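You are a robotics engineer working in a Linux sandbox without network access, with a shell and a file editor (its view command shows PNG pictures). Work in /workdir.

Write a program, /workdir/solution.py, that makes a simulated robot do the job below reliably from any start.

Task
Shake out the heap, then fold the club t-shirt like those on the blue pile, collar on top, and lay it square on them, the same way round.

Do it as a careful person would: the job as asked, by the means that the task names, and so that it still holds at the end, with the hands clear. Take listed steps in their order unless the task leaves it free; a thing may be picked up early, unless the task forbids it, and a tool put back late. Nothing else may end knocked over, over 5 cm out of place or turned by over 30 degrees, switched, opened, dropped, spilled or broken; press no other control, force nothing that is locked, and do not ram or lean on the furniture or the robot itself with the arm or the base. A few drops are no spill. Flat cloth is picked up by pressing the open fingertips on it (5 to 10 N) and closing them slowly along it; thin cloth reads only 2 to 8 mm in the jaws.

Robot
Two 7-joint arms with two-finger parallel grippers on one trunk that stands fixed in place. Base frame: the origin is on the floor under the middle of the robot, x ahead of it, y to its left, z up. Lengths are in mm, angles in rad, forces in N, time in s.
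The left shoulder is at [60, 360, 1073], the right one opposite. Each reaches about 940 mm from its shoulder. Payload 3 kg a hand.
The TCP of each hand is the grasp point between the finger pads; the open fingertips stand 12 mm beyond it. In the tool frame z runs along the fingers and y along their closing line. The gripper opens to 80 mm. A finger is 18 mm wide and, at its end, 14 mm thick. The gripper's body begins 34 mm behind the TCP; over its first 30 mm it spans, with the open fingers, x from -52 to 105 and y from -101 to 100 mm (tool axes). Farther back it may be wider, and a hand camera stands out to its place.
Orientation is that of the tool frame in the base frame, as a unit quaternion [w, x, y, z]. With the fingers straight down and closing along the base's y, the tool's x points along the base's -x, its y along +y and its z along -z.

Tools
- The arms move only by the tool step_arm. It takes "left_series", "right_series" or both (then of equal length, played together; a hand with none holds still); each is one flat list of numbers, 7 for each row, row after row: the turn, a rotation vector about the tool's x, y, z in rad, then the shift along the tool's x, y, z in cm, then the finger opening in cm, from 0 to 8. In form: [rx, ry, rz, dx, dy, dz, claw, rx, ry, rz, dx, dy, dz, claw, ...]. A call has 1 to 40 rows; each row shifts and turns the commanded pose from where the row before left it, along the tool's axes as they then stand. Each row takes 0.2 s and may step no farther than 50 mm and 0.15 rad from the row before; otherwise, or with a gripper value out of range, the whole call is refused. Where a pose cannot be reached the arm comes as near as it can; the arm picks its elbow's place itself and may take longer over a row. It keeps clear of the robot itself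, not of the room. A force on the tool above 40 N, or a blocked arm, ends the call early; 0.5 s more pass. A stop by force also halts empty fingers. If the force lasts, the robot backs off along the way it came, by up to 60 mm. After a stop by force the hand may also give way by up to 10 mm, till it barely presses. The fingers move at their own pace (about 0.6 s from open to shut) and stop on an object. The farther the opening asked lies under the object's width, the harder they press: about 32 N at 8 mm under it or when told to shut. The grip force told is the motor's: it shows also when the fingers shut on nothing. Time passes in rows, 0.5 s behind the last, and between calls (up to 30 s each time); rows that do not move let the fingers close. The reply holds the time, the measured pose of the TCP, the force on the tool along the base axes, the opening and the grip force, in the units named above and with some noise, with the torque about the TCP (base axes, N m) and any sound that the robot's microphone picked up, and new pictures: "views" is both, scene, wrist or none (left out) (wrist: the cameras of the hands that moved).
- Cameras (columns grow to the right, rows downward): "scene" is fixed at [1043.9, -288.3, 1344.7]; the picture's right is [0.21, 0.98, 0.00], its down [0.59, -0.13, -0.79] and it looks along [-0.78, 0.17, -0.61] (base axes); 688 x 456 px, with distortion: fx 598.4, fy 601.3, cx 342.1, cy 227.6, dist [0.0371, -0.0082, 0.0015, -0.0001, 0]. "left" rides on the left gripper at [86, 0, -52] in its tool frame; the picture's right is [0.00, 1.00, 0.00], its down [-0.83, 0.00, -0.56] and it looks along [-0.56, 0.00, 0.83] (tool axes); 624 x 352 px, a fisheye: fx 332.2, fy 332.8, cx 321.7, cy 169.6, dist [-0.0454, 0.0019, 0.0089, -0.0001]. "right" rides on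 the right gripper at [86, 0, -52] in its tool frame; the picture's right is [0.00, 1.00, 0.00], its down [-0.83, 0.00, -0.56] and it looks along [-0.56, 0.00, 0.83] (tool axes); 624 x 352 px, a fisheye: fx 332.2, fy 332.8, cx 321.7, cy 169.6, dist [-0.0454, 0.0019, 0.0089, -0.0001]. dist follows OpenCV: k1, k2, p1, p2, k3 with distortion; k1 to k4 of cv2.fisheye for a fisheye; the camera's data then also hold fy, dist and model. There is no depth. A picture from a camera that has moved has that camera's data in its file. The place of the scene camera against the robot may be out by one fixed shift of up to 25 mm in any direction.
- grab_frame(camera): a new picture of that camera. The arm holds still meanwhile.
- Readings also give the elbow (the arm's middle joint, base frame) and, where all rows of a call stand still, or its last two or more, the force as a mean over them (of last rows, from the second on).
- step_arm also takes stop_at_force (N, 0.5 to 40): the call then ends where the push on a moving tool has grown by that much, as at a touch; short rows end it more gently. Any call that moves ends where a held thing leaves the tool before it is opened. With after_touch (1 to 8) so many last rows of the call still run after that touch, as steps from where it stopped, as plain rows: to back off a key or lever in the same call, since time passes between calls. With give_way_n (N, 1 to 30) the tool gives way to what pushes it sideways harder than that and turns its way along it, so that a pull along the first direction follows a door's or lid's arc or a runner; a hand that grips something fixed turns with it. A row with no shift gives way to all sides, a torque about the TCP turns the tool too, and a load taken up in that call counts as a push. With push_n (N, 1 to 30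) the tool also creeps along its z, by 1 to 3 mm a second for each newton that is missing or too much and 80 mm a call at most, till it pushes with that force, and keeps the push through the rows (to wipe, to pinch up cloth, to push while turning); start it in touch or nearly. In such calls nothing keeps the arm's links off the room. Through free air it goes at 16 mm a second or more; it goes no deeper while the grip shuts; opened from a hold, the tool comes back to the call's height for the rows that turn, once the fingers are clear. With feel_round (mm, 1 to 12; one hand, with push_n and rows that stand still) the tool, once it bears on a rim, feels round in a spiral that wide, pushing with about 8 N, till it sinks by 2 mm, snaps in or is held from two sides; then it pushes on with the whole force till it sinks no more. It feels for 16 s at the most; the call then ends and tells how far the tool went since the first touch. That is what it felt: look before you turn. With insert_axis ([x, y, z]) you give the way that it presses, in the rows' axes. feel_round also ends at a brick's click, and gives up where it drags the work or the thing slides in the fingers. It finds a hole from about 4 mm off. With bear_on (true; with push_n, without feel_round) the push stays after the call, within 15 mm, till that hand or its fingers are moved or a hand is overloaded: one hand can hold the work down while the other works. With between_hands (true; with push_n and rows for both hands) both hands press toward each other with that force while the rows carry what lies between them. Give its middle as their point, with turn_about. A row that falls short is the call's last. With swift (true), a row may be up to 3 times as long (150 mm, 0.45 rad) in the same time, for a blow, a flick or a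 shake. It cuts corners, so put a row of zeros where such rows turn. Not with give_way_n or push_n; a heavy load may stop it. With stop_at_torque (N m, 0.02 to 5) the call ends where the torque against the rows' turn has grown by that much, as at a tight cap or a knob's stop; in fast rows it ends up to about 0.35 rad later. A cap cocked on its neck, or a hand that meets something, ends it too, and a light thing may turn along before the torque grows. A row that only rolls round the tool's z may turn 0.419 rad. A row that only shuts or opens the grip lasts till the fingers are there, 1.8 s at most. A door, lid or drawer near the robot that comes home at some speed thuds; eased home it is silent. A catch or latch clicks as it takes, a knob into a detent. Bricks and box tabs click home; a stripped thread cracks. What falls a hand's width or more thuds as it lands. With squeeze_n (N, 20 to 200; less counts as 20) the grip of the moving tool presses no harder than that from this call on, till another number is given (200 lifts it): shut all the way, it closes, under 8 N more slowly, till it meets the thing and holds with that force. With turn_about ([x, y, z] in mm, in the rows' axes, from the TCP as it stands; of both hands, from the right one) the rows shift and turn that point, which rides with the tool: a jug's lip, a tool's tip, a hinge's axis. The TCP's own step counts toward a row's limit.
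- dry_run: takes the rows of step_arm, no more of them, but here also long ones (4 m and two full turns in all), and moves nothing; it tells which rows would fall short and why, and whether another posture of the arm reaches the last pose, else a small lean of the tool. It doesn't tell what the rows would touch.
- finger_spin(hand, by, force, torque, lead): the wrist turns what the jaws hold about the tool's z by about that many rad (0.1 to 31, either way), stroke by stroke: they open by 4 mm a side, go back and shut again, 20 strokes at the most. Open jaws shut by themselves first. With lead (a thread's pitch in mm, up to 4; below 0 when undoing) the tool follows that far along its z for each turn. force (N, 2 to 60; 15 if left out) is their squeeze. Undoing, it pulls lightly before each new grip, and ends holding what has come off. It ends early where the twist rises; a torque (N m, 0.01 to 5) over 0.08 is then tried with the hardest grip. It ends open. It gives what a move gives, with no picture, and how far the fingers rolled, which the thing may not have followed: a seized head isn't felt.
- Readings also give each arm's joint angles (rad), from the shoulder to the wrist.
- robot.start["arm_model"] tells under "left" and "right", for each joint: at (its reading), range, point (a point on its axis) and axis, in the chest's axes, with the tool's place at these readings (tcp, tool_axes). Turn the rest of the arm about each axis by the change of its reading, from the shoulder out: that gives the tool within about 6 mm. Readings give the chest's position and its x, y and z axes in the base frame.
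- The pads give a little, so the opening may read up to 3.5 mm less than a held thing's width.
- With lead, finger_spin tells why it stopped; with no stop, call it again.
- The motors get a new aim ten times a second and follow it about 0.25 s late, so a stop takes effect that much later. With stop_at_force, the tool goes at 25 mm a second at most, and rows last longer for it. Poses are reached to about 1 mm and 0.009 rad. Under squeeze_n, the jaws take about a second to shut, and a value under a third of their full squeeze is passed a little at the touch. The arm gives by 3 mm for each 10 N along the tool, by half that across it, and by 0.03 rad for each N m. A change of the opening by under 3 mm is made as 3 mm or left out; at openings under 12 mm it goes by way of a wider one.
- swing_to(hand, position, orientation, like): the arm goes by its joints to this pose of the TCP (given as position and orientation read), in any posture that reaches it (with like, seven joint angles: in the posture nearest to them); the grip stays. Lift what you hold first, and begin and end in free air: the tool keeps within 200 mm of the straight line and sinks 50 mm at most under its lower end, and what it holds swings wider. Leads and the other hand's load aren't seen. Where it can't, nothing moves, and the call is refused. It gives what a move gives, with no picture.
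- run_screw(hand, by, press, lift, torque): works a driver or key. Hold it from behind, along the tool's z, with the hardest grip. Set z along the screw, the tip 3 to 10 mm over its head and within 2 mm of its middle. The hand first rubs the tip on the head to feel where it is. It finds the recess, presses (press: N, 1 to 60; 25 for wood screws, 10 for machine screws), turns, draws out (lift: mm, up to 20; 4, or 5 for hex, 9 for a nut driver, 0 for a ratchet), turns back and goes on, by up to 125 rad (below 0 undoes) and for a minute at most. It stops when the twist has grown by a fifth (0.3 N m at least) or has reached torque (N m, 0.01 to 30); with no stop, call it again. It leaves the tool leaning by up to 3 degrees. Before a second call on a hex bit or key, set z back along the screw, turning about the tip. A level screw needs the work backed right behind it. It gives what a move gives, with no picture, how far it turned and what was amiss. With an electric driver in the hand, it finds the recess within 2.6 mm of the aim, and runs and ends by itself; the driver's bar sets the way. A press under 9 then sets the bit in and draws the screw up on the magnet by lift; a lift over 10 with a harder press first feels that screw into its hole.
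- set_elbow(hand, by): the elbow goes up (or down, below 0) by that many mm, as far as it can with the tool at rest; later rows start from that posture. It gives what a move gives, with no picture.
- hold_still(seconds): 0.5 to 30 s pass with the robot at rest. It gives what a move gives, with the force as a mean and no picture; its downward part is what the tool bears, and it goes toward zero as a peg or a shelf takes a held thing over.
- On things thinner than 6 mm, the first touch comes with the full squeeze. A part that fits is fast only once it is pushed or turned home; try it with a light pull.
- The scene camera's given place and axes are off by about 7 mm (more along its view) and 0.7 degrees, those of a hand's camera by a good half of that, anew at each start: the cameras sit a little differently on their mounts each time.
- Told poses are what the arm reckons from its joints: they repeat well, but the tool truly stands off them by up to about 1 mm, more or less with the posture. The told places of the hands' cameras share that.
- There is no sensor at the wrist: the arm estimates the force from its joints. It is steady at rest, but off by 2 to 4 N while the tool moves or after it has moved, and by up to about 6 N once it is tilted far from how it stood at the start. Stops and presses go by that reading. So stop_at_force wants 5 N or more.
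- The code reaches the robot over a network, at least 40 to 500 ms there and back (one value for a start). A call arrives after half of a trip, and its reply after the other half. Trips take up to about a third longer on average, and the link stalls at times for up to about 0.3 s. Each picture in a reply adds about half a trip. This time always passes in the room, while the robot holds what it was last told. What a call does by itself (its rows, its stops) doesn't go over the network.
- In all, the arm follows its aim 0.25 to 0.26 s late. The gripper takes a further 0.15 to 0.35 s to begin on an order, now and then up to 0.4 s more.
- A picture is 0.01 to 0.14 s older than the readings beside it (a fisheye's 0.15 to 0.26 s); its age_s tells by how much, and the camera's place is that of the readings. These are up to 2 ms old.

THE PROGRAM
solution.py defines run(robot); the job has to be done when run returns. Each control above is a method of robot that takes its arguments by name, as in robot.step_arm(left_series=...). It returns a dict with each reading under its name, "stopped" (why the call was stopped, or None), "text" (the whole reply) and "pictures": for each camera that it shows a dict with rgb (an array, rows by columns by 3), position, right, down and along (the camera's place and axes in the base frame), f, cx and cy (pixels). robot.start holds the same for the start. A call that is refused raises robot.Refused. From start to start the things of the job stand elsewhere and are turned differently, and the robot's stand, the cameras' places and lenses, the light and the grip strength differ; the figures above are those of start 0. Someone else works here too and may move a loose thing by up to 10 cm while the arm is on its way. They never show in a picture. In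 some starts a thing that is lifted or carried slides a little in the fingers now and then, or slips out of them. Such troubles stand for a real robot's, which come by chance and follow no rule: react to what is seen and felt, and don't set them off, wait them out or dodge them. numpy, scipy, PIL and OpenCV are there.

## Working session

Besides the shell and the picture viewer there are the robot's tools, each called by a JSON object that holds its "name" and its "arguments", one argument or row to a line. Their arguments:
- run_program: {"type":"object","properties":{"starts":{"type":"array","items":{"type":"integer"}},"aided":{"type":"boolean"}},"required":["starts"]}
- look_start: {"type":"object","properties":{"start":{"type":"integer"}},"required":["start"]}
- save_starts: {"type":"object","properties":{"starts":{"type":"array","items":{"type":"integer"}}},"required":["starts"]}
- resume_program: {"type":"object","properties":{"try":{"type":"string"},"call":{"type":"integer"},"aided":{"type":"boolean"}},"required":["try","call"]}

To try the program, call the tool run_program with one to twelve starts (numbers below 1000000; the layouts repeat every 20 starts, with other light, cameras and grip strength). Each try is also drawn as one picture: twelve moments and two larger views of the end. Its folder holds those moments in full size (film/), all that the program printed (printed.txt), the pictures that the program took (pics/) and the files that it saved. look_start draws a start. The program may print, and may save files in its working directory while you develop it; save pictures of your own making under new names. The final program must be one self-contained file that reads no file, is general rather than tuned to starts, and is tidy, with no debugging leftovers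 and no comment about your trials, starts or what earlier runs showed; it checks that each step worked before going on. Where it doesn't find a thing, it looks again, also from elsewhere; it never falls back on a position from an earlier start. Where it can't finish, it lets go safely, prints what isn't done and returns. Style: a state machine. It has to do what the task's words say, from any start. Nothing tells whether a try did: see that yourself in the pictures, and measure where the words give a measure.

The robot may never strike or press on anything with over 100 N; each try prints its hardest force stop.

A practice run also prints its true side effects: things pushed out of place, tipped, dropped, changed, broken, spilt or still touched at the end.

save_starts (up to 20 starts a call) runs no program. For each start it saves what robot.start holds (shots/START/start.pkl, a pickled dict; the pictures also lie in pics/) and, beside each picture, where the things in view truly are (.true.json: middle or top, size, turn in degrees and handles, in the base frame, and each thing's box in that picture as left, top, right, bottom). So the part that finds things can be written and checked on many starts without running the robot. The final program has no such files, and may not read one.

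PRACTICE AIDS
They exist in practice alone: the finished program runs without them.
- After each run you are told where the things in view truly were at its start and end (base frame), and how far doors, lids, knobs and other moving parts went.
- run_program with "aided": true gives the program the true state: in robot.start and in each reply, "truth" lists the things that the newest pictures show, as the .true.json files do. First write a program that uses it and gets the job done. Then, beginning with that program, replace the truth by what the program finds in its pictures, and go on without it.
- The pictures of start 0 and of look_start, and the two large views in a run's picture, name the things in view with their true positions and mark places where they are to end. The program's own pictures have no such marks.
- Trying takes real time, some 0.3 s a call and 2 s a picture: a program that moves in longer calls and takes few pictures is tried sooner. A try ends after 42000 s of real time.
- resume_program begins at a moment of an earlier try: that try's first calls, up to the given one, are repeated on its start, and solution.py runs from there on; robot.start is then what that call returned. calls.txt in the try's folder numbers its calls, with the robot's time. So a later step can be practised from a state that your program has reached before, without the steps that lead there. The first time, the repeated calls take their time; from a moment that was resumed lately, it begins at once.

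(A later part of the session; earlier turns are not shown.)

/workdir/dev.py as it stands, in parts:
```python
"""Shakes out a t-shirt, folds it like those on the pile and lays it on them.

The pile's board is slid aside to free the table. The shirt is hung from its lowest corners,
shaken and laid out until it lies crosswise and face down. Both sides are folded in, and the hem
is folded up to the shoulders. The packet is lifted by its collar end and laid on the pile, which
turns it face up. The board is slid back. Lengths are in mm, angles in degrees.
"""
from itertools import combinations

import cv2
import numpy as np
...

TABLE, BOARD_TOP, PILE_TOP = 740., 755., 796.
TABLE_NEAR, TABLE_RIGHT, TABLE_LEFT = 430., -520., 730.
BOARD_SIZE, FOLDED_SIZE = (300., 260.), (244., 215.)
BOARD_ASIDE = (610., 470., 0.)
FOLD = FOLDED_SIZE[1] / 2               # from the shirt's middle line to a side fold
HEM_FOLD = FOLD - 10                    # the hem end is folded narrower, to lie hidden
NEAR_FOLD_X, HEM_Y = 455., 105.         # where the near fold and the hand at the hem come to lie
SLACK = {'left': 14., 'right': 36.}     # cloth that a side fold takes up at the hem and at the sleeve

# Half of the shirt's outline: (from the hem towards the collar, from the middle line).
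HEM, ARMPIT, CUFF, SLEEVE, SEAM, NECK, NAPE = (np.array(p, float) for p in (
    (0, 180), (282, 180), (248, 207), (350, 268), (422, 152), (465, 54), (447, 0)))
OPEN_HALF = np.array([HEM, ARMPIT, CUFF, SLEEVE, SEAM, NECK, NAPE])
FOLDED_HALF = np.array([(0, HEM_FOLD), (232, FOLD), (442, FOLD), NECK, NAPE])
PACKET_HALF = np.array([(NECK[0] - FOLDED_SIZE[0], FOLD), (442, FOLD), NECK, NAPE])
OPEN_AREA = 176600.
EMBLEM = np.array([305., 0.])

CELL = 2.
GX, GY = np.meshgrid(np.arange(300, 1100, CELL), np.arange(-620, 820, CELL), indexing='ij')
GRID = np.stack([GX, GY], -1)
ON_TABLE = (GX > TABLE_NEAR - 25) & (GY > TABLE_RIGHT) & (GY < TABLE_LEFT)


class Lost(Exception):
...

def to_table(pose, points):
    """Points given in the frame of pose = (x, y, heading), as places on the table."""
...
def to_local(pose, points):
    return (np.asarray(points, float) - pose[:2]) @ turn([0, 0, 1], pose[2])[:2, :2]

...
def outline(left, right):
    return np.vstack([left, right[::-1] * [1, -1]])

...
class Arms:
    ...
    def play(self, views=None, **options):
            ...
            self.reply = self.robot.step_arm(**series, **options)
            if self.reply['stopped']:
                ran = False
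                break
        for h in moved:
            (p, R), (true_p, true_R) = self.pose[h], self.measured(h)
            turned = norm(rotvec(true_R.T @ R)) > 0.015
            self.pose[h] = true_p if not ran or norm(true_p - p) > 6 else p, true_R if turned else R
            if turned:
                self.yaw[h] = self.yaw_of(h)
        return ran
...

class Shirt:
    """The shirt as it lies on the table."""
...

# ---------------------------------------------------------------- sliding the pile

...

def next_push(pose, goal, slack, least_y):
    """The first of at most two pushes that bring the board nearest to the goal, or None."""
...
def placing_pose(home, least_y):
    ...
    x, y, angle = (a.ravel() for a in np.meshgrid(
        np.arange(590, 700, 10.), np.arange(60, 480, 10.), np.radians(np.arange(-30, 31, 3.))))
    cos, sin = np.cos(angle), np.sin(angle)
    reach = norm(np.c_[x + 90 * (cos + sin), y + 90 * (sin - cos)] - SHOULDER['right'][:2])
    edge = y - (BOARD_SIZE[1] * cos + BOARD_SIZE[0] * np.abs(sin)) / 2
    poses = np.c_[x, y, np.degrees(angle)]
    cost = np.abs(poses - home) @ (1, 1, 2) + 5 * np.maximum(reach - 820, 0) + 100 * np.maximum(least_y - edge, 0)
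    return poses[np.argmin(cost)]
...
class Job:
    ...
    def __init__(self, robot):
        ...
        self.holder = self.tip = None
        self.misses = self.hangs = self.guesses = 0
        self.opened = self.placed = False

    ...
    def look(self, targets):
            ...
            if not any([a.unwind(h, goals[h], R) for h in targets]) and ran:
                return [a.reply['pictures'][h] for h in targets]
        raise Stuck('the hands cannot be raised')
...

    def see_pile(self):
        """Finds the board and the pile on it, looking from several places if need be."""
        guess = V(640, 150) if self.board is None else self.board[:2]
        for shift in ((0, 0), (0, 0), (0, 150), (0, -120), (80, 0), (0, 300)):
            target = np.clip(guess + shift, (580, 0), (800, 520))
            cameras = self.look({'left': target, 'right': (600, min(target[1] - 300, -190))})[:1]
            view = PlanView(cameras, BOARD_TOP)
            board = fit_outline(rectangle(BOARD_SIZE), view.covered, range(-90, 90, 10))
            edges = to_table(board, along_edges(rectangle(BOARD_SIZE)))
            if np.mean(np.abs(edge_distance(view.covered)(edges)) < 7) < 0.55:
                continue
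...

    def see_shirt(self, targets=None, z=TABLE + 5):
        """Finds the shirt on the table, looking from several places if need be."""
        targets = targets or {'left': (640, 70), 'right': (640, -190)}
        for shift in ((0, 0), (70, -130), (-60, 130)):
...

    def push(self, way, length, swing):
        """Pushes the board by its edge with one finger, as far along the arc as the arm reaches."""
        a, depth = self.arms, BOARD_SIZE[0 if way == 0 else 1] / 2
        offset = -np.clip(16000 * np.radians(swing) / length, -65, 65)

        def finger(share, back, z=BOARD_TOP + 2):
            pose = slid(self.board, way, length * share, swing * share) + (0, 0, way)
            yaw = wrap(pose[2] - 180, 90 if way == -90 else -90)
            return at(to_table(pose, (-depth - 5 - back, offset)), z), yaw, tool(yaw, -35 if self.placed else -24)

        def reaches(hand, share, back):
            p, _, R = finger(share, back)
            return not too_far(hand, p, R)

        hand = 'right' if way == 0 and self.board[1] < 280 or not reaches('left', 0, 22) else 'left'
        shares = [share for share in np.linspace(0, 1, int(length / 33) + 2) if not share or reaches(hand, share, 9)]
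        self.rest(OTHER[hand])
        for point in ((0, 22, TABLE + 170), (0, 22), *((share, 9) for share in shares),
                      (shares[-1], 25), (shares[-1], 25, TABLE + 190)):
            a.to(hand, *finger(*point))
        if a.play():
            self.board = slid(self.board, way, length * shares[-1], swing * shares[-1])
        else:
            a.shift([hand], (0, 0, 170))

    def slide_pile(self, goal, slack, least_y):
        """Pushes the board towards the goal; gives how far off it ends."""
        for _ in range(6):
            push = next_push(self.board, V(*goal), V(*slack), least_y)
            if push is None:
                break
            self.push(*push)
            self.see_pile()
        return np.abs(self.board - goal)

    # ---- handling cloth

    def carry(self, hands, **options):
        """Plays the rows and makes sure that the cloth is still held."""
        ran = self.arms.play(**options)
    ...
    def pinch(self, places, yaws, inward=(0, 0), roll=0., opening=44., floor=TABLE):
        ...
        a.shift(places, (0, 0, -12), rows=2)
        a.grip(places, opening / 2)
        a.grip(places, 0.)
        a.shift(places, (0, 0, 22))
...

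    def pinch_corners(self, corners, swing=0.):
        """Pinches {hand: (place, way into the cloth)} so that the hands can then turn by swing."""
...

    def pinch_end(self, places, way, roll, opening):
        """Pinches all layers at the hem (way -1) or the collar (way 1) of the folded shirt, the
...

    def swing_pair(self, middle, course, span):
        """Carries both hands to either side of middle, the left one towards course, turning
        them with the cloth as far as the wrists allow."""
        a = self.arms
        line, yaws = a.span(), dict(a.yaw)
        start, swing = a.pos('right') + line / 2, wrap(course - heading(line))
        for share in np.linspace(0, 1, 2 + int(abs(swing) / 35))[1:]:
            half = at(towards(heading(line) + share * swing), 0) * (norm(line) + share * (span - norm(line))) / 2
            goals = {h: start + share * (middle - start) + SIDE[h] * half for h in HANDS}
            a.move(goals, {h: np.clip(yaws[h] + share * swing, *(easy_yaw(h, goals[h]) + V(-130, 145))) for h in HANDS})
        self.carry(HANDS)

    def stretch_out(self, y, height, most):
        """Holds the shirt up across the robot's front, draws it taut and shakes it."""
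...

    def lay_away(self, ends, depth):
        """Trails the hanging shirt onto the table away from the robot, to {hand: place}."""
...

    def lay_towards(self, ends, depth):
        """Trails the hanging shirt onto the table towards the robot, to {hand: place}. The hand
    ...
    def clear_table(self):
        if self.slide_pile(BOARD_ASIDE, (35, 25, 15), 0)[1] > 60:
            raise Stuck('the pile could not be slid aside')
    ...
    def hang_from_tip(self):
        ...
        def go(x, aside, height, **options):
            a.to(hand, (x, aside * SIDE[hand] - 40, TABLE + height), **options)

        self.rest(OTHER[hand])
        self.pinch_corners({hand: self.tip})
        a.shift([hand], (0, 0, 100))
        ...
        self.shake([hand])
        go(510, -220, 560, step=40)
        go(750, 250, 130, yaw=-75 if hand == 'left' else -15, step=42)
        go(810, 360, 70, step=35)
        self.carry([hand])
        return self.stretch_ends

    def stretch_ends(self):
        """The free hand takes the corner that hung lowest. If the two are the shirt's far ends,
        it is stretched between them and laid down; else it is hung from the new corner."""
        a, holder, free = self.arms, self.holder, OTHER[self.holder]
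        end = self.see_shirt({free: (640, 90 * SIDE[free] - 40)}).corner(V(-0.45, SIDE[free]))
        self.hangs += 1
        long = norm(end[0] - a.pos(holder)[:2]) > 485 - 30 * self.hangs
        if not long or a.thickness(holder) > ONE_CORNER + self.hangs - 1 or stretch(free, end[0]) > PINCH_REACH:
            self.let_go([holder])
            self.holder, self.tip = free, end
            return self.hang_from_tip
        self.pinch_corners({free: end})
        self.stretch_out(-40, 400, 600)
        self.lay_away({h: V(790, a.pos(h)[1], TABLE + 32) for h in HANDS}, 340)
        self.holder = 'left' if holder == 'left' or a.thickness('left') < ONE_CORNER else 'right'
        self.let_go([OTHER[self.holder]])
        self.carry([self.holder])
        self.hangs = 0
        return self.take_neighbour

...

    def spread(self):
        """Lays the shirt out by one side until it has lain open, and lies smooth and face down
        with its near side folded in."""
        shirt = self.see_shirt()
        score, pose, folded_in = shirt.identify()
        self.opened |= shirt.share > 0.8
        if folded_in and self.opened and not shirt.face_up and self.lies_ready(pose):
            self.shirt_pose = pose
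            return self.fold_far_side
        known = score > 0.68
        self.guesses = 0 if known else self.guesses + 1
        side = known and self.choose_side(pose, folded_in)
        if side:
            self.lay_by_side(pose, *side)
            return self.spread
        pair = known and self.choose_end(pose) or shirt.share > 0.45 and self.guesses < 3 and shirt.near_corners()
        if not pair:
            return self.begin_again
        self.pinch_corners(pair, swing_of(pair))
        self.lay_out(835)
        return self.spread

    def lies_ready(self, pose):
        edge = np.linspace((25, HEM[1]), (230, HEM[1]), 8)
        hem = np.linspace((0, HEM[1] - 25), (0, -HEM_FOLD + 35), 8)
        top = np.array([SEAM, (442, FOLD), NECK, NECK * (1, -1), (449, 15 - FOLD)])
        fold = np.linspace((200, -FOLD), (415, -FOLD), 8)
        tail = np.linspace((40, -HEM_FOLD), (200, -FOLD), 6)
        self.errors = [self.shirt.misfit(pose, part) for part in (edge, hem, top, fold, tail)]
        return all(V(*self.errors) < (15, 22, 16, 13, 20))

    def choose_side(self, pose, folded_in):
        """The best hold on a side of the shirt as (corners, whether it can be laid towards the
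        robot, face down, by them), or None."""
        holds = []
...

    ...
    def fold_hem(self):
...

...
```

View /workdir/view/a.png

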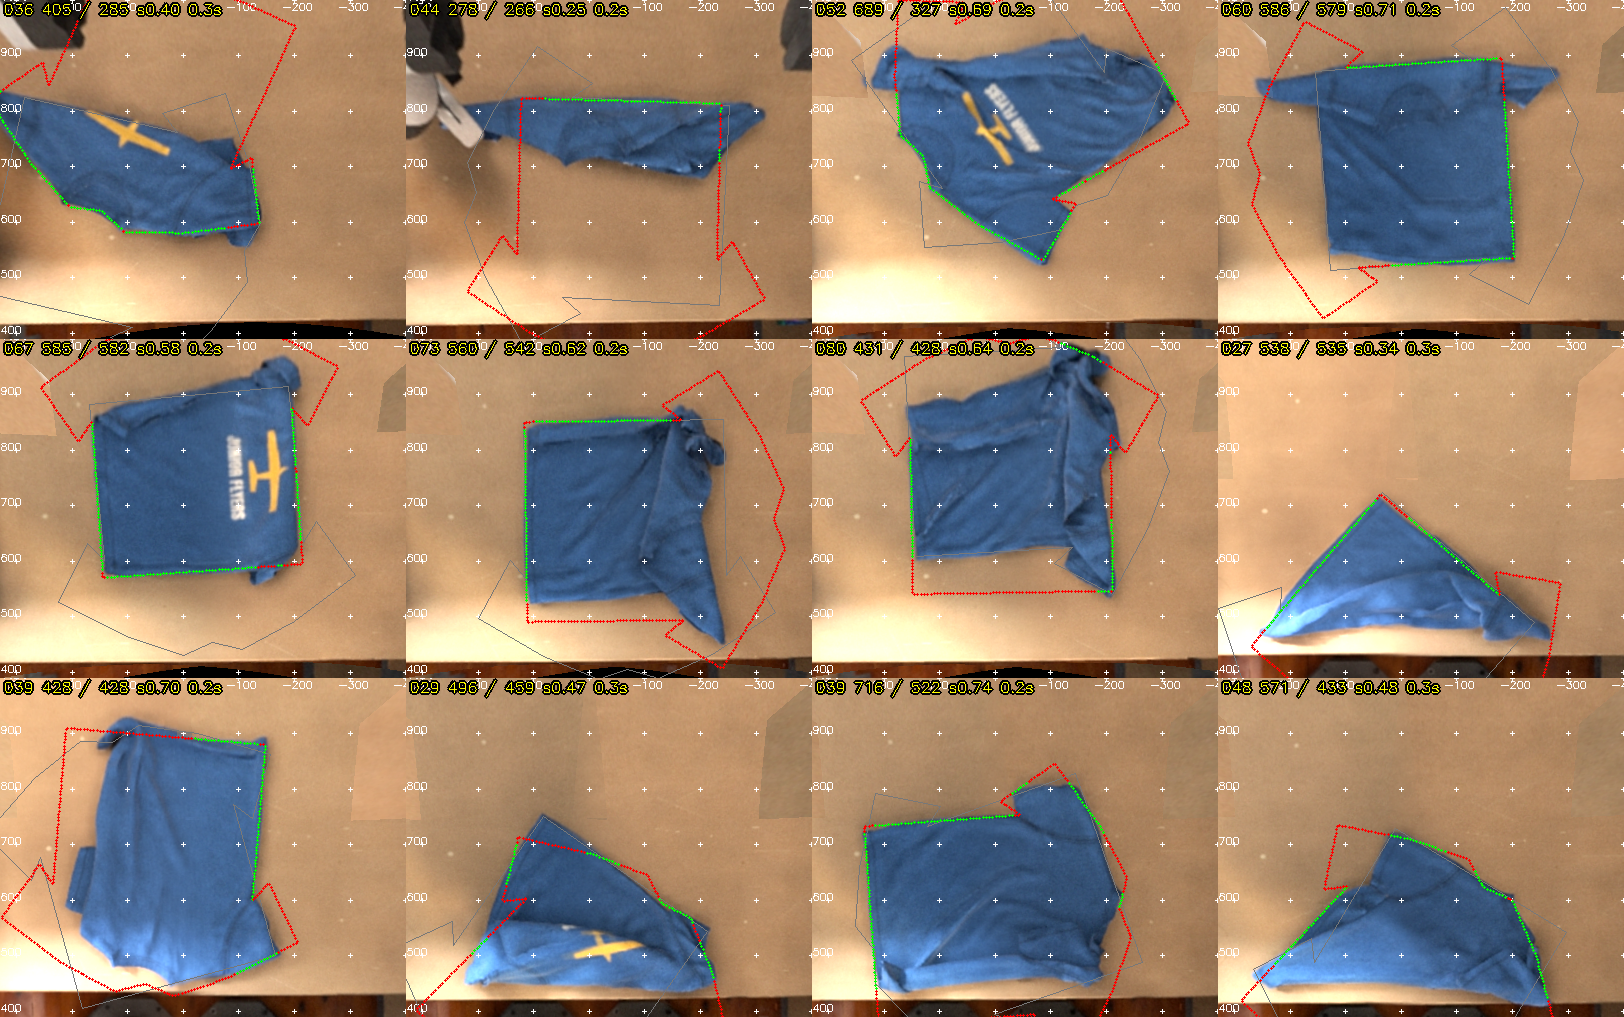

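```bash
cd /workdir; cat > lab/mk6.py <<'EOF'
import sys; sys.path.insert(0,'/workdir/tools')
from ed import *
import shutil; shutil.copy('lab/core_v5.py','core.py'); P='core.py'
s=open(P).read()
# ---- head
s=s[s.index('import cv2'):]
s='''"""Shakes out a t-shirt, folds it like those on the pile and lays it on them.

The pile's board is slid aside to free the table. The shirt is hung from its lowest corners, then
shaken and laid out by pairs of corners until it lies open, crosswise and face up. Lifted on the
line of one side fold, it folds there by its own weight and is laid face down. The other side is
folded over. The strip is lifted by its shoulders and laid on the pile hem first, there and back,
which folds it in half with the collar on top. The board is slid back.
Lengths are in mm, angles in degrees.
"""
'''+s
a,b=s.index('TABLE, BOARD_TOP'),s.index('CELL = 2.')
s=s[:a]+'''TABLE, BOARD_TOP, PILE_TOP = 740., 755., 796.
TABLE_NEAR, TABLE_RIGHT, TABLE_LEFT = 420., -520., 730.
BOARD_SIZE, FOLDED_SIZE = (300., 260.), (244., 215.)
BOARD_ASIDE = (580., 400., 0.)
LAMP_ZONE = (660., 470.)                # the fingers keep out of the table's far left part
FOLD = FOLDED_SIZE[1] / 2               # from the shirt's middle line to a side fold
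HEM_FOLD = FOLD - 10                    # the hem end is folded narrower, to lie hidden
LAY_X, LAY_Y = 460., -110.              # where the middle between the hands ends as they lay out
SLACK = {'left': 14., 'right': 36.}     # cloth that a side fold takes up at the hem and at the sleeve

# Half of the shirt's outline: (from the hem towards the collar, from the middle line).
HEM, ARMPIT, CUFF, SLEEVE, SEAM, NECK, NAPE = (np.array(p, float) for p in (
    (0, 180), (282, 180), (248, 207), (350, 268), (422, 152), (465, 54), (447, 0)))
OPEN_HALF = np.array([HEM, ARMPIT, CUFF, SLEEVE, SEAM, NECK, NAPE])
FOLDED_HALF = np.array([(0, HEM_FOLD), (232, FOLD), (442, FOLD), NECK, NAPE])
OPEN_AREA = 176600.
EMBLEM = np.array([305., 0.])

# Ways to hold the shirt: the left hand's part, the right hand's, 1 if both are on one side of
# the shirt, how far it then hangs down, and a cost: the lower, the better it comes to lie.
HOLDS = (('hem', 'shoulder', 1, 425, 0), ('hem', 'sleeve', 1, 460, 30), ('hem', 'hem', -1, 445, 45),
         ('shoulder', 'shoulder', -1, 405, 55), ('shoulder', 'hem', 1, 425, 75), ('sleeve', 'hem', 1, 460, 95))

'''+s[b:]
open(P,'w').write(s)
swap(P,'to_table','''
def turned(angle, vectors):
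    return np.asarray(vectors, float) @ turn([0, 0, 1], angle)[:2, :2].T


def to_table(pose, points):
    """Points given in the frame of pose = (x, y, heading), as places on the table."""
    return pose[:2] + turned(pose[2], points)
''','')
edit(P,"    return (np.asarray(points, float) - pose[:2]) @ turn([0, 0, 1], pose[2])[:2, :2]","    return turned(-pose[2], points - pose[:2])",
"right[::-1] * [1, -1]","right[-2::-1] * [1, -1]",
"""            if self.reply['stopped']:
                ran = False
                break
""","""            if self.reply['stopped'] or 'meet the other arm' in self.reply['text']:
                ran = False
                break
""","""            turned = norm(rotvec(true_R.T @ R)) > 0.015
            self.pose[h] = true_p if not ran or norm(true_p - p) > 6 else p, true_R if turned else R
            if turned:
""","""            off, askew = norm(true_p - p), norm(rotvec(true_R.T @ R)) > 0.015
            ran = ran and off < 60
            self.pose[h] = true_p if not ran or off > 6 else p, true_R if askew else R
            if askew:
""")
s=open(P).read()
a,b=s.index('class Shirt:'),s.index('# ---------------------------------------------------------------- sliding the pile')
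s=s[:a]+'''class Outline:
    """An outline as points along its edge, each with the way out of it."""

    def __init__(self, left, right):
        self.polygon = outline(left, right)
        points = along_edges(self.polygon)
        steps = np.roll(points, -1, 0) - points
        self.edge, self.outward = points + steps / 2, turned(90, steps / norm(steps)[:, None])


OPEN = Outline(OPEN_HALF, OPEN_HALF)


def trust(angle):
    """What each edge point of the open shirt counts. One that faces the robot may be a fold."""
    return np.interp(turned(angle, OPEN.outward)[:, 0], (-0.9, -0.6), (0.4, 1))


class Shirt:
    """The shirt as it lies on the table."""

    def __init__(self, mask, view):
        self.mask, self.points, self.distance = mask, GRID[mask], edge_distance(mask)
        self.share = area(mask) / OPEN_AREA
        emblem = morph(mask, cv2.MORPH_ERODE, 9) & view.yellow
        self.face_up = area(emblem) > 250
        self.emblem = GRID[emblem].mean(0) if self.face_up else None

    def guesses(self):
        """Rough poses in which the open outline follows much of the edge and leaves out little."""
        coarse, half, middle, found = 3 * CELL, 54, V(220, 0), []
        small = cv2.resize(self.mask.astype(np.float32), None, fx=1 / 3, fy=1 / 3, interpolation=cv2.INTER_AREA)
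        small = np.pad(small, half)
        for angle in range(0, 360, 5):
            def cells(points):
                return np.int32(np.round(turned(angle, points - middle) / coarse + half))

            weights = np.zeros((2 * half + 1,) * 2, np.float32)
            cv2.fillPoly(weights, [cells(OPEN.polygon)[:, ::-1]], 0.1)
            for side in (1, -1):
                np.add.at(weights, tuple(cells(OPEN.edge - side * 8 * OPEN.outward).T), side * trust(angle))
            _, score, _, (column, row) = cv2.minMaxLoc(cv2.matchTemplate(small, weights, cv2.TM_CCORR))
            found.append((score, V(*GRID[0, 0] + coarse * V(row, column) + CELL - turned(angle, middle), angle)))
        peaks = [f for k, f in enumerate(found) if f[0] >= max(found[k - 1][0], found[(k + 1) % len(found)][0])]
        return [pose for _, pose in sorted(peaks, key=lambda f: -f[0])[:8]]

    def follows(self, pose, slack):
        """For each edge point of the open outline, whether the shirt's edge runs there (0 to 1)."""
        places, outward = to_table(pose, OPEN.edge), 6 * turned(pose[2], OPEN.outward)
        rise = self.distance(places + outward) - self.distance(places - outward)
        return np.clip(1.6 - np.abs(self.distance(places)) / slack, 0, 1) * np.clip((rise - 8.5) / 2, 0, 1)

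    def locate(self):
        """The pose of the part that lies flat: the hem's middle and the way to the collar."""
        fits = []
        for pose in self.guesses():
            for slack in (14, 9):
                start, weights = pose, self.follows(pose, slack) * trust(pose[2])
                pose = least_squares(lambda p: np.r_[weights * self.distance(to_table(p, OPEN.edge)), 0.3 * (p - start)],
                                     start, loss='soft_l1', f_scale=3., max_nfev=10).x
            left_out = area(self.mask & ~paint(to_table(pose, OPEN.edge + 10 * OPEN.outward)))
            score = self.follows(pose, 9) @ trust(pose[2]) - left_out / 360
            if self.face_up:
                score += np.interp(norm(to_local(pose, self.emblem) - EMBLEM), (30, 90), (33, 0))
            fits.append((score, pose))
        return max(fits, key=lambda fit: fit[0])[1]

    def misfit(self, pose, points):
        return np.abs(self.distance(to_table(pose, points))).max()

    def inside(self, p):
        """A place to pinch the edge at p, and the way into the cloth."""
        inward = unit(self.points[norm(self.points - p) < 45].mean(0) - p)
        return np.maximum(p + 20 * inward, (TABLE_NEAR + 22, -np.inf)), inward

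    def outermost(self, direction, near=None):
        around = self.points
        if near is not None:
            distance = norm(around - near)
            around = around[distance < distance.min() + 50]
        depth = around @ unit(direction)
        return around[depth > depth.max() - 3].mean(0)

    def sharpest_corner(self, angles):
        corners = [self.inside(self.outermost(towards(angle))) for angle in angles]
        return min(corners, key=lambda corner: (norm(self.points - corner[0]) < 55).sum())

    def part(self, pose, name, side):
        """Where to pinch a hem corner, a sleeve or a shoulder, and by how much that is in doubt."""
        point, outward = {'hem': (HEM, (-1, 1)), 'sleeve': (SLEEVE, (0.5, 1)), 'shoulder': (SEAM, None)}[name]
        point = point * (1, side)
        expected = to_table(pose, point)
        if outward:
            found = self.outermost(turned(pose[2], V(*outward) * (1, side)), expected)
        else:
            rim = self.points[self.distance(self.points) > -3]
            found = rim[np.argmin(norm(rim - expected))]
        clear = self.follows(pose, 16)[norm(OPEN.edge - point) < 50].mean()
        return self.inside(found)[0], 0.7 * norm(found - expected) + 25 * (1 - clear)

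    def holds(self, pose):
        """All holds that the hands can take: (cost, doubt, kind of hold, {hand: place})."""
        parts = {(name, side): self.part(pose, name, side) for name in ('hem', 'sleeve', 'shoulder') for side in (1, -1)}
        for kind in HOLDS:
            for side in (1, -1):
                (left, doubt), (right, more) = parts[kind[0], side], parts[kind[1], side * kind[2]]
                places = {'left': left, 'right': right}
                if can_take(places):
                    yield kind[4] + doubt + more + abs(swing_of(places)) / 10, doubt + more, kind, places

    def end(self, pose, way, v):
        """How far along the shirt its edge lies at v, towards the hem (way -1) or the collar (1)."""
        local = to_local(pose, self.points)
        along = way * local[np.abs(local[:, 1] - v) < 8, 0]
        if not len(along):
            raise Lost('the shirt is too narrow')
        return way * along.max()


def swing_of(places):
    """How far the hands at places must turn to stand across the robot's front."""
    return wrap(90 - heading(places['left'] - places['right']))


def can_take(places):
    in_reach = all(stretch(h, places[h]) < PINCH_REACH for h in HANDS)
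    return in_reach and abs(swing_of(places)) < 115 and norm(places['left'] - places['right']) > 190


'''+s[b:]
open(P,'w').write(s)
swap(P,'next_push','''
def off_centre(length, swing):
    """How far beside the edge's middle the fingers push, to turn the board by swing."""
    return -np.clip(16000 * np.radians(swing) / (length + 1e-9), -65, 65)


def next_push(pose, goal, slack, least_y):
    """The first of at most two pushes that bring the board nearest to the goal, or None."""
    way, length, bend = (a.ravel() for a in np.meshgrid(PUSHES, np.arange(0, 451, 18.), np.linspace(-1, 1, 9)))
    swing = np.degrees(length * bend / 230)
    effort = 0.5 * (length > 0) + length / 600 + np.abs(swing) / 100

    def miss(poses):
        errors = (np.abs(poses[k] - goal[k]) / slack[k] for k in range(3))
        return sum(np.maximum(e - 0.4, 0) ** 2 + 0.3 * e for e in errors)

    if (np.abs(pose - goal) < slack).all():
        return None
    first = slid(pose, way, length, swing)
    second = slid(first[:, :, None], way, length, swing)
    x, y = to_table(pose, np.c_[off_centre(length, swing), np.full_like(length, 150)]).T
    allowed = (length > 0) & (first[0] > 530) & (first[0] < 720) & (first[1] > least_y) & (first[1] < 440)
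    allowed &= (way != -90) | (x < LAMP_ZONE[0]) | (y < LAMP_ZONE[1])
    cost = np.where(allowed, effort + 0.02 * np.sqrt(miss(first)) + (effort + miss(second)).min(1), np.inf)
    k = np.argmin(cost)
    return (way[k], length[k], swing[k]) if cost[k] < miss(pose) + 1 else None
''','')
edit(P,"np.arange(590, 700, 10.)","np.arange(560, 700, 10.)","np.c_[x + 90 * (cos + sin), y + 90 * (sin - cos)]","np.c_[x + 85 * (cos + sin), y + 85 * (sin - cos)]","reach - 820","reach - 800",
"""        self.misses = self.hangs = self.guesses = 0
""","""        self.misses = self.hangs = 0
        self.taken = []
""",
"fit_outline(rectangle(BOARD_SIZE), view.covered","fit_outline(face, view.covered","along_edges(rectangle(BOARD_SIZE))","along_edges(face)","(edges)) < 7) < 0.55","(edges)) < 9) < 0.55",
"""        guess = V(640, 150) if self.board is None else self.board[:2]
""","""        guess = V(640, 150) if self.board is None else self.board[:2]
        face = rectangle(V(*BOARD_SIZE) - 8)
""","{'left': (640, 70), 'right': (640, -190)}","{'left': (630, 30), 'right': (630, -230)}")
swap(P,'push','''
    def push(self, way, length, swing):
        """Pushes the board by its edge with the open fingers, as far along the arc as they reach.
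        They come in low and slowly where the lamp is near. Tells whether nothing was in the way."""
        a, depth = self.arms, BOARD_SIZE[0 if way == 0 else 1] / 2
        over = PILE_TOP + (65 if self.placed else 34)

        def fingers(share, back, z=BOARD_TOP + 2):
            pose = slid(self.board, way, length * share, swing * share) + (0, 0, way)
            yaw = wrap(pose[2] - 180, 90 if way == -90 else -90)
            place = to_table(pose, (-depth - 5 - back, off_centre(length, swing)))
            return at(place, z), yaw, tool(yaw, -42 if self.placed else -24)

        def reaches(hand, share, back):
            p, _, R = fingers(share, back)
            return not too_far(hand, p, R)

        hand = 'right' if way == 0 and self.board[1] < 280 or not reaches('left', 0, 22) else 'left'
        shares = [share for share in np.linspace(0, 1, int(length / 33) + 2) if not share or reaches(hand, share, 9)]
        self.rest(OTHER[hand])
        free = True
        if fingers(0, 22)[0][1] > LAMP_ZONE[1]:
            for z in (TABLE + 200, over):
                a.to(hand, *fingers(0, -70, z))
            if a.play():
                a.to(hand, *fingers(0, 22, over))
                free = a.play(stop_at_force=15)
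        else:
            a.to(hand, *fingers(0, 22, TABLE + 170))
        if free:
            for point in ((0, 22), *((share, 9) for share in shares), (shares[-1], 25), (shares[-1], 25, over)):
                a.to(hand, *fingers(*point))
            free = a.play()
        if free:
            self.board = slid(self.board, way, length * shares[-1], swing * shares[-1])
        a.shift([hand], (0, 0, max(over - a.pos(hand)[2], 0)))
        a.shift([hand], (-50, -50 * (a.pos(hand)[1] > LAMP_ZONE[1]), 40))
        return free
''')
swap(P,'slide_pile','''
    def slide_pile(self, goal, slack, least_y):
        """Pushes the board towards the goal; gives how far off it ends."""
        blocked = 0
        for _ in range(6):
            push = next_push(self.board, V(*goal), V(*slack), least_y)
            if push is None or blocked > 1:
                break
            blocked += not self.push(*push)
            self.see_pile()
        return np.abs(self.board - goal)
''')
edit(P,"        a.grip(places, opening / 2)\n","")
swap(P,'pinch_corners','''
    def pinch_along(self, places, line, swing=0.):
        """Pinches {hand: place} as pegs would along a line, so that the hands can then turn by
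        swing. A hand that has to lean far closes across its lean instead."""
        yaws = {h: heading(radial(h, p)) if stretch(h, p) > 780 else
                wrap(heading(line), easy_yaw(h, p) + 5 - swing / 2, 180) for h, p in places.items()}
        self.pinch(places, yaws)

    def pinch_pair(self, places):
        self.pinch_along(places, places['left'] - places['right'], swing_of(places))
''')
swap(P,'pinch_end','')
swap(P,'swing_pair','''
    def swing_pair(self, middle, course, span):
        """Carries both hands to either side of middle, the left one towards course, turning
        them with the cloth as far as the wrists allow. They rise mostly after they have turned."""
        a = self.arms
        line, yaws = a.span(), dict(a.yaw)
        start, swing = a.pos('right') + line / 2, wrap(course - heading(line))
        for share in np.linspace(0, 1, 2 + int(abs(swing) / 30))[1:]:
            half = at(towards(heading(line) + share * swing), 0) * (norm(line) + share * (span - norm(line))) / 2
            goals = {h: start + V(share, share, share ** 2) * (middle - start) + SIDE[h] * half for h in HANDS}
            a.move(goals, {h: np.clip(yaws[h] + share * swing, *(easy_yaw(h, goals[h]) + V(-130, 145))) for h in HANDS})
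''')
swap(P,'stretch_out','''
    def hang(self, depth, longest=0.):
        """Lifts the shirt across the robot's front, draws it taut if the cloth between the hands
        may be up to longest, and shakes it."""
        a = self.arms
        span = max(norm(a.span()) - 15, 215) if longest else norm(a.span())
        self.swing_pair(V(640, LAY_Y, TABLE + depth + 55), 90, span)
        self.carry(HANDS)
        if longest:
            a.move({h: a.pos(h) + (0, SIDE[h] * max(longest - span, 20) / 2, 0) for h in HANDS}, step=15)
            self.carry(HANDS, stop_at_force=5)
            a.move({h: a.pos(h) - (0, SIDE[h] * 10, 0) for h in HANDS})
        self.shake(HANDS)
''')
swap(P,'lay_away',''); swap(P,'lay_out','')
swap(P,'lay_towards','''
    def lay_out(self, depth, sweep=(0, 0)):
        """Trails the hanging shirt onto the table towards the robot and lets go."""
        a = self.arms
        for x, height, step in ((min(LAY_X + depth + 50, 895), depth + 25, 40), (LAY_X + 65, 80, 42), (LAY_X, 22, 32)):
            a.move({h: (x, a.pos(h)[1], TABLE + height) for h in HANDS}, step=step)
        self.carry(HANDS)
        self.let_go(HANDS, sweep=sweep)
''')
edit(P,"(35, 25, 15), 0)[1] > 60","(35, 28, 15), 0)[1] > 60",
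"self.pinch_corners({hand: self.tip})","self.pinch_along({hand: self.tip[0]}, self.tip[1])",
"a.to(hand, (x, aside * SIDE[hand] - 40, TABLE + height), **options)","a.to(hand, (x, aside * SIDE[hand] + LAY_Y + 20, TABLE + height), **options)",
"go(510, -220, 560, step=40)","go(500, -220, 560, step=40)","go(750, 250, 130,","go(740, 225, 150,","go(810, 360, 70, step=35)","go(800, 335, 95, step=35)")
swap(P,'stretch_ends','''
    def stretch_ends(self):
        """The free hand takes the corner that hung lowest. If the two are the shirt's far ends,
        it is stretched between them and laid down; else it is hung from the new corner."""
        a, holder, free = self.arms, self.holder, OTHER[self.holder]
        shirt = self.see_shirt({free: (630, 90 * SIDE[free] + LAY_Y + 20)})
        end = shirt.inside(shirt.outermost(V(-0.45, SIDE[free])))
        self.hangs += 1
        long = norm(end[0] - a.pos(holder)[:2]) > 475 - 30 * self.hangs
        if not long or a.thickness(holder) > ONE_CORNER + self.hangs - 1 or stretch(free, end[0]) > PINCH_REACH:
            self.let_go([holder])
            self.holder, self.tip = free, end
            return self.hang_from_tip
        self.pinch_along({free: end[0]}, end[1])
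        self.hang(335, 590)
        self.lay_out(335)
        self.hangs, self.taken = 0, []
        return self.spread
''')
swap(P,'take_neighbour','')
swap(P,'spread','''
    def spread(self):
        """Shakes and lays out the shirt by its best pair of corners, until it lies open and face up."""
        shirt = self.see_shirt()
        self.shirt_pose = pose = shirt.locate()
        self.opened |= shirt.share > 0.8
        if self.opened and shirt.face_up and self.lies_open(pose):
            return self.fold_first_side
        holds = [(cost + 12 * self.taken[-4:].count(kind), *rest, kind, places) for cost, *rest, kind, places in shirt.holds(pose)]
        cost, doubt, kind, places = min(holds, key=lambda hold: hold[0], default=(np.inf, 0, None, None))
        self.errors = cost, doubt, kind, places
        if cost > 190 or len(self.taken) > 6 and shirt.share < 0.6:
            return self.begin_again
        self.taken.append(kind)
        self.pinch_pair(places)
        self.hang(kind[3], 500 if doubt > 35 else 0)
        self.lay_out(kind[3])
        return self.spread

    def fold_line(self, pose):
        """Where to pinch the hem and the shoulder on the line of the far side's fold."""
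        shirt = self.shirt
        shift = to_local(pose, shirt.emblem)[1] / 2
        return {'left': to_table(pose, (shirt.end(pose, -1, HEM_FOLD) + 12, HEM_FOLD)),
                'right': to_table(pose, (shirt.end(pose, 1, FOLD + shift) - 20, FOLD + shift))}

    def lies_open(self, pose):
        """Whether the shirt lies crosswise, with its hem to the left and its far side flat."""
        side = np.linspace((25, HEM[1]), (230, HEM[1]), 8)
        hem = np.linspace((0, HEM[1] - 25), (0, 0), 6)
        top = np.array([(375, 225), SEAM, (442, FOLD), NECK])
        errors = self.errors = [*(self.shirt.misfit(pose, part) for part in (side, hem, top)),
                                norm(to_local(pose, self.shirt.emblem) - EMBLEM)]
        return all(V(*errors) < (16, 18, 18, 35)) and abs(wrap(pose[2] + 90)) < 60 and can_take(self.fold_line(pose))

    def fold_first_side(self):
        """Lifts the shirt on the line of a side fold, so that the side falls onto its back, and
        lays it face down."""
        a = self.arms
        self.pinch_pair(self.fold_line(self.shirt_pose))
        self.swing_pair(V(760, LAY_Y - 15, TABLE + 430), 90, norm(a.span()) + 4)
        self.lay_out(370, sweep=(-32, 0))
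        return self.check_first_side

    def check_first_side(self):
        shirt = self.see_shirt()
        self.shirt_pose = pose = fit_outline(outline(OPEN_HALF, FOLDED_HALF), shirt.mask, range(-105, -74, 5))
        side = np.linspace((25, HEM[1]), (230, HEM[1]), 8)
        hem = np.linspace((0, HEM[1] - 25), (0, -HEM_FOLD + 25), 8)
        top = np.array([(375, 225), SEAM, (442, FOLD), NECK, NECK * (1, -1), (449, 15 - FOLD)])
        fold = np.linspace((30, -HEM_FOLD), (415, -FOLD), 12)
        errors = self.errors = [shirt.misfit(pose, part) for part in (side, hem, top, fold)]
        return self.fold_other_side if all(V(*errors) < (16, 20, 20, 16)) and not shirt.face_up else self.spread
''')
for n in 'lies_ready choose_side choose_end lay_by_side fold_hem'.split(): swap(P,n,'')
swap(P,'fold_far_side','''
    def fold_other_side(self):
        """Folds the far side over by its hem corner and its sleeve."""
        pose = self.shirt_pose
        places = {h: self.shirt.part(pose, name, 1)[0] for h, name in zip(HANDS, ('hem', 'sleeve'))}
        if not can_take(places):
            return self.spread
        self.pinch_along(places, towards(pose[2]))
        ends = {}
        for h, fold in zip(HANDS, (HEM_FOLD, FOLD)):
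            u, v = to_local(pose, places[h])
            ends[h] = to_table(pose, (u, 2 * fold - v + SLACK[h]))
        self.fold_over(ends, 26)
        self.let_go(HANDS, 36., sweep=(-30, 0))
        return self.check_strip
''')
swap(P,'lies_folded','''
    def check_strip(self):
        shirt = self.see_shirt(z=TABLE + 7)
        self.shirt_pose = pose = fit_outline(outline(FOLDED_HALF, FOLDED_HALF), shirt.mask, self.shirt_pose[2] + V(-8, 0, 8))
        local = to_local(pose, shirt.points)
        beyond = np.r_[local.max(0) - (NECK[0], FOLD), (0, -FOLD) - local.min(0)]
        missing = shirt.distance(to_table(pose, along_edges(outline(FOLDED_HALF, FOLDED_HALF)))).max()
        self.errors = [*beyond, missing]
        return self.bring_pile if beyond.max() < 16 and missing < 28 else self.spread
''')
swap(P,'bring_pile','''
    def bring_pile(self):
        """Slides the board to where both hands reach over the pile."""
        goal = placing_pose(self.home, self.shirt.points[:, 1].max() + 18)
        self.see_pile()
        self.slide_pile(goal, (25, 16, 10), goal[1] - 12)
        return self.lay_on_pile
''')
swap(P,'lay_on_pile','''
    def lay_on_pile(self):
        """Lifts the strip by its shoulders and lays it on the pile: the hem near the far edge, then
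        to the near edge and back, so that the collar ends on top."""
        a, shirt, pose, half, opening = self.arms, self.shirt, self.shirt_pose, FOLD - 22, 50
        board = paint(to_table(self.board, rectangle(BOARD_SIZE)))
        pile = PlanView(self.pile_cameras, PILE_TOP - 4).blue & board
        self.pile = pile = fit_outline(rectangle(FOLDED_SIZE), pile, [self.board[2]])
        held = np.mean([shirt.end(pose, 1, -SIDE[h] * half) for h in HANDS]) + 7 - opening
        hem, neck = shirt.end(pose, -1, 0), to_local(pose, shirt.points)[:, 0].max()
        self.pinch({h: to_table(pose, (held + opening / 2, -SIDE[h] * half)) for h in HANDS},
                   dict.fromkeys(HANDS, wrap(pose[2] + 90)), opening=opening)
        length, edge = held - hem, FOLDED_SIZE[0] / 2
        end, start = edge - (neck - held), neck - hem - 3 * edge - 12
        a.shift(HANDS, at(-90 * towards(pose[2]), 90), step=35)
        self.swing_pair(at(to_table(pose, (hem + 90, 0)), TABLE + length + 20), pile[2] + 90, 2 * half)
        a.shift(HANDS, (0, 0, PILE_TOP - TABLE + 25), step=35)

        def over(u, height, step):
            a.move({h: at(to_table(pile, (u, SIDE[h] * half)), PILE_TOP + height) for h in HANDS}, step=step)

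        over(start, length + 45, 25)
        a.wait(HANDS, 4)
        self.carry(HANDS)
        over(start, length + 8, 15)
        over(-edge - 5, length + 10 - start - edge, 25)
        over(end - 50, 85, 25)
        over(end, 36, 20)
        self.carry(HANDS)
        self.let_go(HANDS, 40., 60 * towards(pile[2]))
        self.placed = True
        return self.check_result
''')
EOF
python3 lab/mk6.py && cat > tools/tail.py <<'EOF'


# ================================================================ practice only
import sys as _sys, time as _time
_T0 = _time.time(); _LIMIT = 300
_play = Arms.play
def _noisy_play(self, views=None, **options):
    want = {h: self.pose[h][0] for h in HANDS if self.rows[h]}; n = max(map(len, self.rows.values())); t = self.reply['t']
    real = not hasattr(self.robot, 'pile_boxes')
    ok = _play(self, views or ('both' if real and _noisy_play.t0 else None), **options); L = self.reply
    f = _sys._getframe(1); name = f.f_code.co_name if f.f_code.co_name != 'carry' else f.f_back.f_code.co_name
    _noisy_play.calls += (n + 39) // 40
    if real and 'scene' in L.get('pictures', {}): cv2.imwrite(f'scene_{_noisy_play.calls:03d}.png', L['pictures']['scene']['rgb'][..., ::-1])
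    if n: print(f" #{_noisy_play.calls} {name[:9]} n{n} {L['t']:.0f}+{L['t'] - t - n * .2:.1f}", *[f"{h[0]}{np.round(L[h + '_position']).astype(int).tolist()}e{norm(V(*L[h + '_position']) - want[h]):.0f} g{L[h + '_finger_gap']:.1f} q{L[h + '_joint angles'][4]:.1f},{L[h + '_joint angles'][5]:.1f}".replace(', ', ',') for h in want], (L['stopped'] or '')[8:70],
                *[l[:170] for l in L['text'].split('\n') if 'out of reach' in l or 'meet' in l])
    if L['t'] > _LIMIT + _noisy_play.t0: raise SystemError('practice limit')
    return ok
_noisy_play.calls = 0; _noisy_play.t0 = 0
Arms.play = _noisy_play
def _r(e): return str([np.round(x).astype(int).tolist() if isinstance(x, (float, np.floating, np.ndarray)) else {k[0]: np.round(v).astype(int).tolist() for k, v in x.items()} if isinstance(x, dict) else x for x in e]).replace(' ', '').replace("'", '')
def _trace(cls, name):
    f = getattr(cls, name)
    def g(self, *a, **k):
        if name in ('fold_first_side',): _noisy_play.t0 = 150
        r = f(self, *a, **k); L = self.arms.reply if cls is Job else None
        if name == 'locate': print('  fit', np.round(r), 'up' if self.face_up else 'down', 'share', round(self.share, 2))
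        elif name == 'lies_open': print('  open', r, _r(self.errors))
        elif name == 'see_pile': print('  board', np.round(self.board), [(t['centre'][:2], round(t['yaw'] + 90)) for t in L.get('truth') or [] if t['name'] == 'shirt board'])
        elif name == 'see_shirt':
            for t in L.get('truth') or []:
                if t['name'] == 'club t-shirt' and 'own_corners' in t: print('  own', str(np.array(t['own_corners'] + [t['neck']], int).tolist()).replace(' ', ''), t.get('lies_open'))
        else: print('==', name, '->', r and r.__name__, _r(self.errors) if name in ('spread', 'check_first_side', 'check_strip') else '', f"t{L['t']:.0f} r{_time.time() - _T0:.0f}")
        return r
    g.__name__ = name; setattr(cls, name, g)
_trace(Shirt, 'locate')
for _n in 'lies_open see_pile see_shirt clear_table shake_out begin_again hang_from_tip stretch_ends spread fold_first_side check_first_side fold_other_side check_strip bring_pile lay_on_pile check_result return_pile'.split(): _trace(Job, _n)
EOF
python3 - <<'E'
import sys; sys.path.insert(0,'/workdir/tools')
from ed import *
edit('/workdir/sim/run.py',"CL=dict(h=16.,c=12.,seam=.6,comp=.12)","CL=dict(h=16.,c=12.,seam=.7,comp=.15,mu=.4)","(13.,16.,19.)","(10.,12.,14.)")
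edit('/workdir/sim/cloth.py',"TABLE=(np.array([815.,105,690]),np.eye(3),np.array([386.,626,51.1])","TABLE=(np.array([810.,105,690]),np.eye(3),np.array([391.,626,51.1])")
s=open('/workdir/sim/fake.py').read().replace('[:,0]>430','[:,0]>420'); open('/workdir/sim/fake.py','w').write(s)
edit('/workdir/sim/fake.py',"            a.p,a.R=p,R; g0=a.gap;","""            if p[1]>400:
                d=np.linalg.norm(p+np.array([[x,y,z] for x in(-52,52) for y in(-100,0,100) for z in(-34,-64)]+[[105,0,-50],[0,0,-120],[0,0,-207]])@R.T-[795,675,965],axis=1).min()-90
                if d<45: s.say(f'lamp {d//15*15:.0f}',np.round(p))
            a.p,a.R=p,R; g0=a.gap;""")
edit('/workdir/lab/lab.py',"seam=.6,comp=.12,**kw","seam=.7,comp=.15,mu=.4,**kw","c=16.,h=17.,start=0,seed=0,board=(610,525,0)","c=12.,h=17.,start=0,seed=0,board=(580,400,0)")
E
cat > lab/e3.py <<'E'
# back half from a flat shirt
import sys; sys.path.insert(0,'/workdir/lab')
from lab import *
m=load('/workdir/dev.py'); V=m.V; k=int(sys.argv[1])
L=Lab(m,c=(10.,13.,16.)[k%3],start=k,seed=k); j,a=L.flat((625,-115),-90,k%2==0); L.autosave(f'/workdir/view/e{k}.png',7)
j.home=V(*L.r.home[:2],np.degrees(L.r.home[2])); j.board=V(580,400,0)
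see=j.see_shirt
def see2(*p,**q): r=see(*p,**q); L.shot('look',centre=(620,-120,740)); return r
j.see_shirt=see2
car=j.carry
def car2(*p,**q):
    car(*p,**q)
    if sys._getframe(1).f_code.co_name=='lay_on_pile': L.shot('hang','x'); L.shot('hang','y')
j.carry=car2
j.return_pile=lambda:(L.shot('pile',centre=np.r_[L.r.board[:2],800],scale=.9),L.box(V(*L.r.board[:2],np.degrees(L.r.board[2])),scale=.9),print(L.r.score()))[2]
j.run(j.spread)
E
tools/build.sh; (python3 lab/e3.py 0 > f1.txt 2>&1 & python3 lab/e3.py 1 > f2.txt 2>&1; wait); cut -c1-190 f1.txt | tail -50; grep -v '#' f2.txt | cut -c1-190| tail -30
```

```text
== spread -> spread [49,12,(hem,shoulder,1,425,0),{l:[713,70],r:[675,-306]}] t398 r368
 #95 look n15 402+1.5 l[540,30,1212]e1 g80.0 q0.1,1.7 r[539,-230,1213]e1 g80.0 q0.0,1.6 
  own [[734,81,741],[437,95,776],[548,-246,748],[831,-270,741],[557,-371,741]] None
  fit [569.  97. 268.] up share 0.77
  open True [14,11,7,23]
== spread -> fold_first_side [14,11,7,23] t402 r372
 #96 car2 n16 407+1.8 l[666,76,774]e0 g3.7 q-0.1,0.7 r[674,-320,774]e1 g3.2 q0.2,0.5 
 #97 car2 n29 414+1.0 l[460,76,762]e1 g3.7 q-0.1,0.3 r[459,-324,762]e1 g3.2 q0.1,0.1 
== fold_first_side -> check_first_side  t414 r383
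 #98 look n18 419+1.5 l[539,30,1213]e1 g80.0 q0.1,1.7 r[540,-229,1212]e1 g80.0 q0.0,1.6 
  own [[502,76,746],[661,105,754],[759,-239,749],[603,-275,745],[539,-369,741]] None
== check_first_side -> spread [8,19,16,38] t419 r389
 #99 look n2 420+1.1 l[539,31,1212]e1 g80.0 q0.1,1.7 r[540,-230,1213]e1 g80.0 q0.0,1.6 
  own [[502,76,746],[661,105,754],[759,-239,749],[603,-275,745],[539,-369,741]] None
  fit [489.  97. 274.] down share 0.65
 #100 car2 n16 426+1.9 l[648,88,773]e1 g2.2 q-0.1,0.6 r[657,-295,773]e1 g2.2 q0.2,0.5 
 #101 car2 n10 428+0.9 l[640,82,1220]e1 g2.2 q-0.0,1.6 r[640,-302,1220]e0 g2.2 q0.0,1.5 
 #102 car2 n9 431+0.9 l[640,82,1220]e0 g2.2 q-0.0,1.6 r[640,-302,1220]e0 g2.2 q0.0,1.5 
 #103 car2 n25 437+0.9 l[460,81,762]e1 g2.2 q-0.0,0.3 r[460,-302,762]e0 g2.2 q0.0,0.1 
== spread -> spread [58,10,(hem,shoulder,1,425,0),{l:[647,88],r:[657,-295]}] t437 r407
 #104 look n15 442+1.5 l[540,31,1213]e1 g80.0 q0.1,1.7 r[539,-230,1212]e1 g80.0 q0.0,1.6 
  own [[729,69,743],[442,98,774],[553,-241,749],[803,-270,741],[533,-373,741]] None
  fit [568.  82. 265.] up share 0.74
  open False [11,2,20,35]
 #105 car2 n17 447+1.8 l[717,53,774]e1 g2.6 q-0.1,0.8 r[672,-318,774]e1 g3.0 q0.2,0.5 
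 #106 car2 n10 450+0.9 l[640,69,1219]e1 g2.6 q-0.0,1.6 r[640,-288,1219]e1 g3.0 q0.0,1.5 
 #107 car2 n5 452+1.5 l[640,102,1220]e38 g2.6 q-0.0,1.5 r[640,-323,1221]e37 g3.0 q0.0,1.5 in row 3 (left hand): the force on the tool changed by as much
Traceback (most recent call last):
  File "/workdir/lab/e3.py", line 16, in <module>
    j.run(j.spread)
    ~~~~~^^^^^^^^^^
  File "/workdir/dev.py", line 1030, in run
    state = state()
  File "/workdir/dev.py", line 1065, in g
    r = f(self, *a, **k); L = self.arms.reply if cls is Job else None
  File "/workdir/dev.py", line 903, in spread
    self.hang(kind[3], 500 if doubt > 35 else 0)
    ~~~~~~~~~^^^^^^^^^^^^^^^^^^^^^^^^^^^^^^^^^^^
  File "/workdir/dev.py", line 786, in hang
    self.carry(HANDS, stop_at_force=5)
    ~~~~~~~~~~^^^^^^^^^^^^^^^^^^^^^^^^
  File "/workdir/lab/e3.py", line 12, in car2
    car(*p,**q)
    ~~~^^^^^^^^
  File "/workdir/dev.py", line 712, in carry
    ran = self.arms.play(**options)
  File "/workdir/dev.py", line 1056, in _noisy_play
    if L['t'] > _LIMIT + _noisy_play.t0: raise SystemError('practice limit')
                                         ^^^^^^^^^^^^^^^^^^^^^^^^^^^^^^^^^^^
SystemError: practice limit
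  own [[396,69,739],[747,110,741],[862,-149,744],[402,-269,771],[657,-343,741]] None
  fit [553. 122. 282.] down share 0.86
   !! arms close call 68 t=292.3 row 7 4
   !! arms close call 69 t=296.0 row 0 -52
Traceback (most recent call last):
  File "/workdir/lab/e3.py", line 16, in <module>
    j.run(j.spread)
    ~~~~~^^^^^^^^^^
  File "/workdir/dev.py", line 1030, in run
    state = state()
  File "/workdir/dev.py", line 1065, in g
    r = f(self, *a, **k); L = self.arms.reply if cls is Job else None
  File "/workdir/dev.py", line 903, in spread
    self.hang(kind[3], 500 if doubt > 35 else 0)
    ~~~~~~~~~^^^^^^^^^^^^^^^^^^^^^^^^^^^^^^^^^^^
  File "/workdir/dev.py", line 788, in hang
    self.shake(HANDS)
    ~~~~~~~~~~^^^^^^^
  File "/workdir/dev.py", line 757, in shake
    self.carry(hands, swift=True)
    ~~~~~~~~~~^^^^^^^^^^^^^^^^^^^
  File "/workdir/lab/e3.py", line 12, in car2
    car(*p,**q)
    ~~~^^^^^^^^
  File "/workdir/dev.py", line 712, in carry
    ran = self.arms.play(**options)
  File "/workdir/dev.py", line 1056, in _noisy_play
    if L['t'] > _LIMIT + _noisy_play.t0: raise SystemError('practice limit')
                                         ^^^^^^^^^^^^^^^^^^^^^^^^^^^^^^^^^^^
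SystemError: practice limit
```

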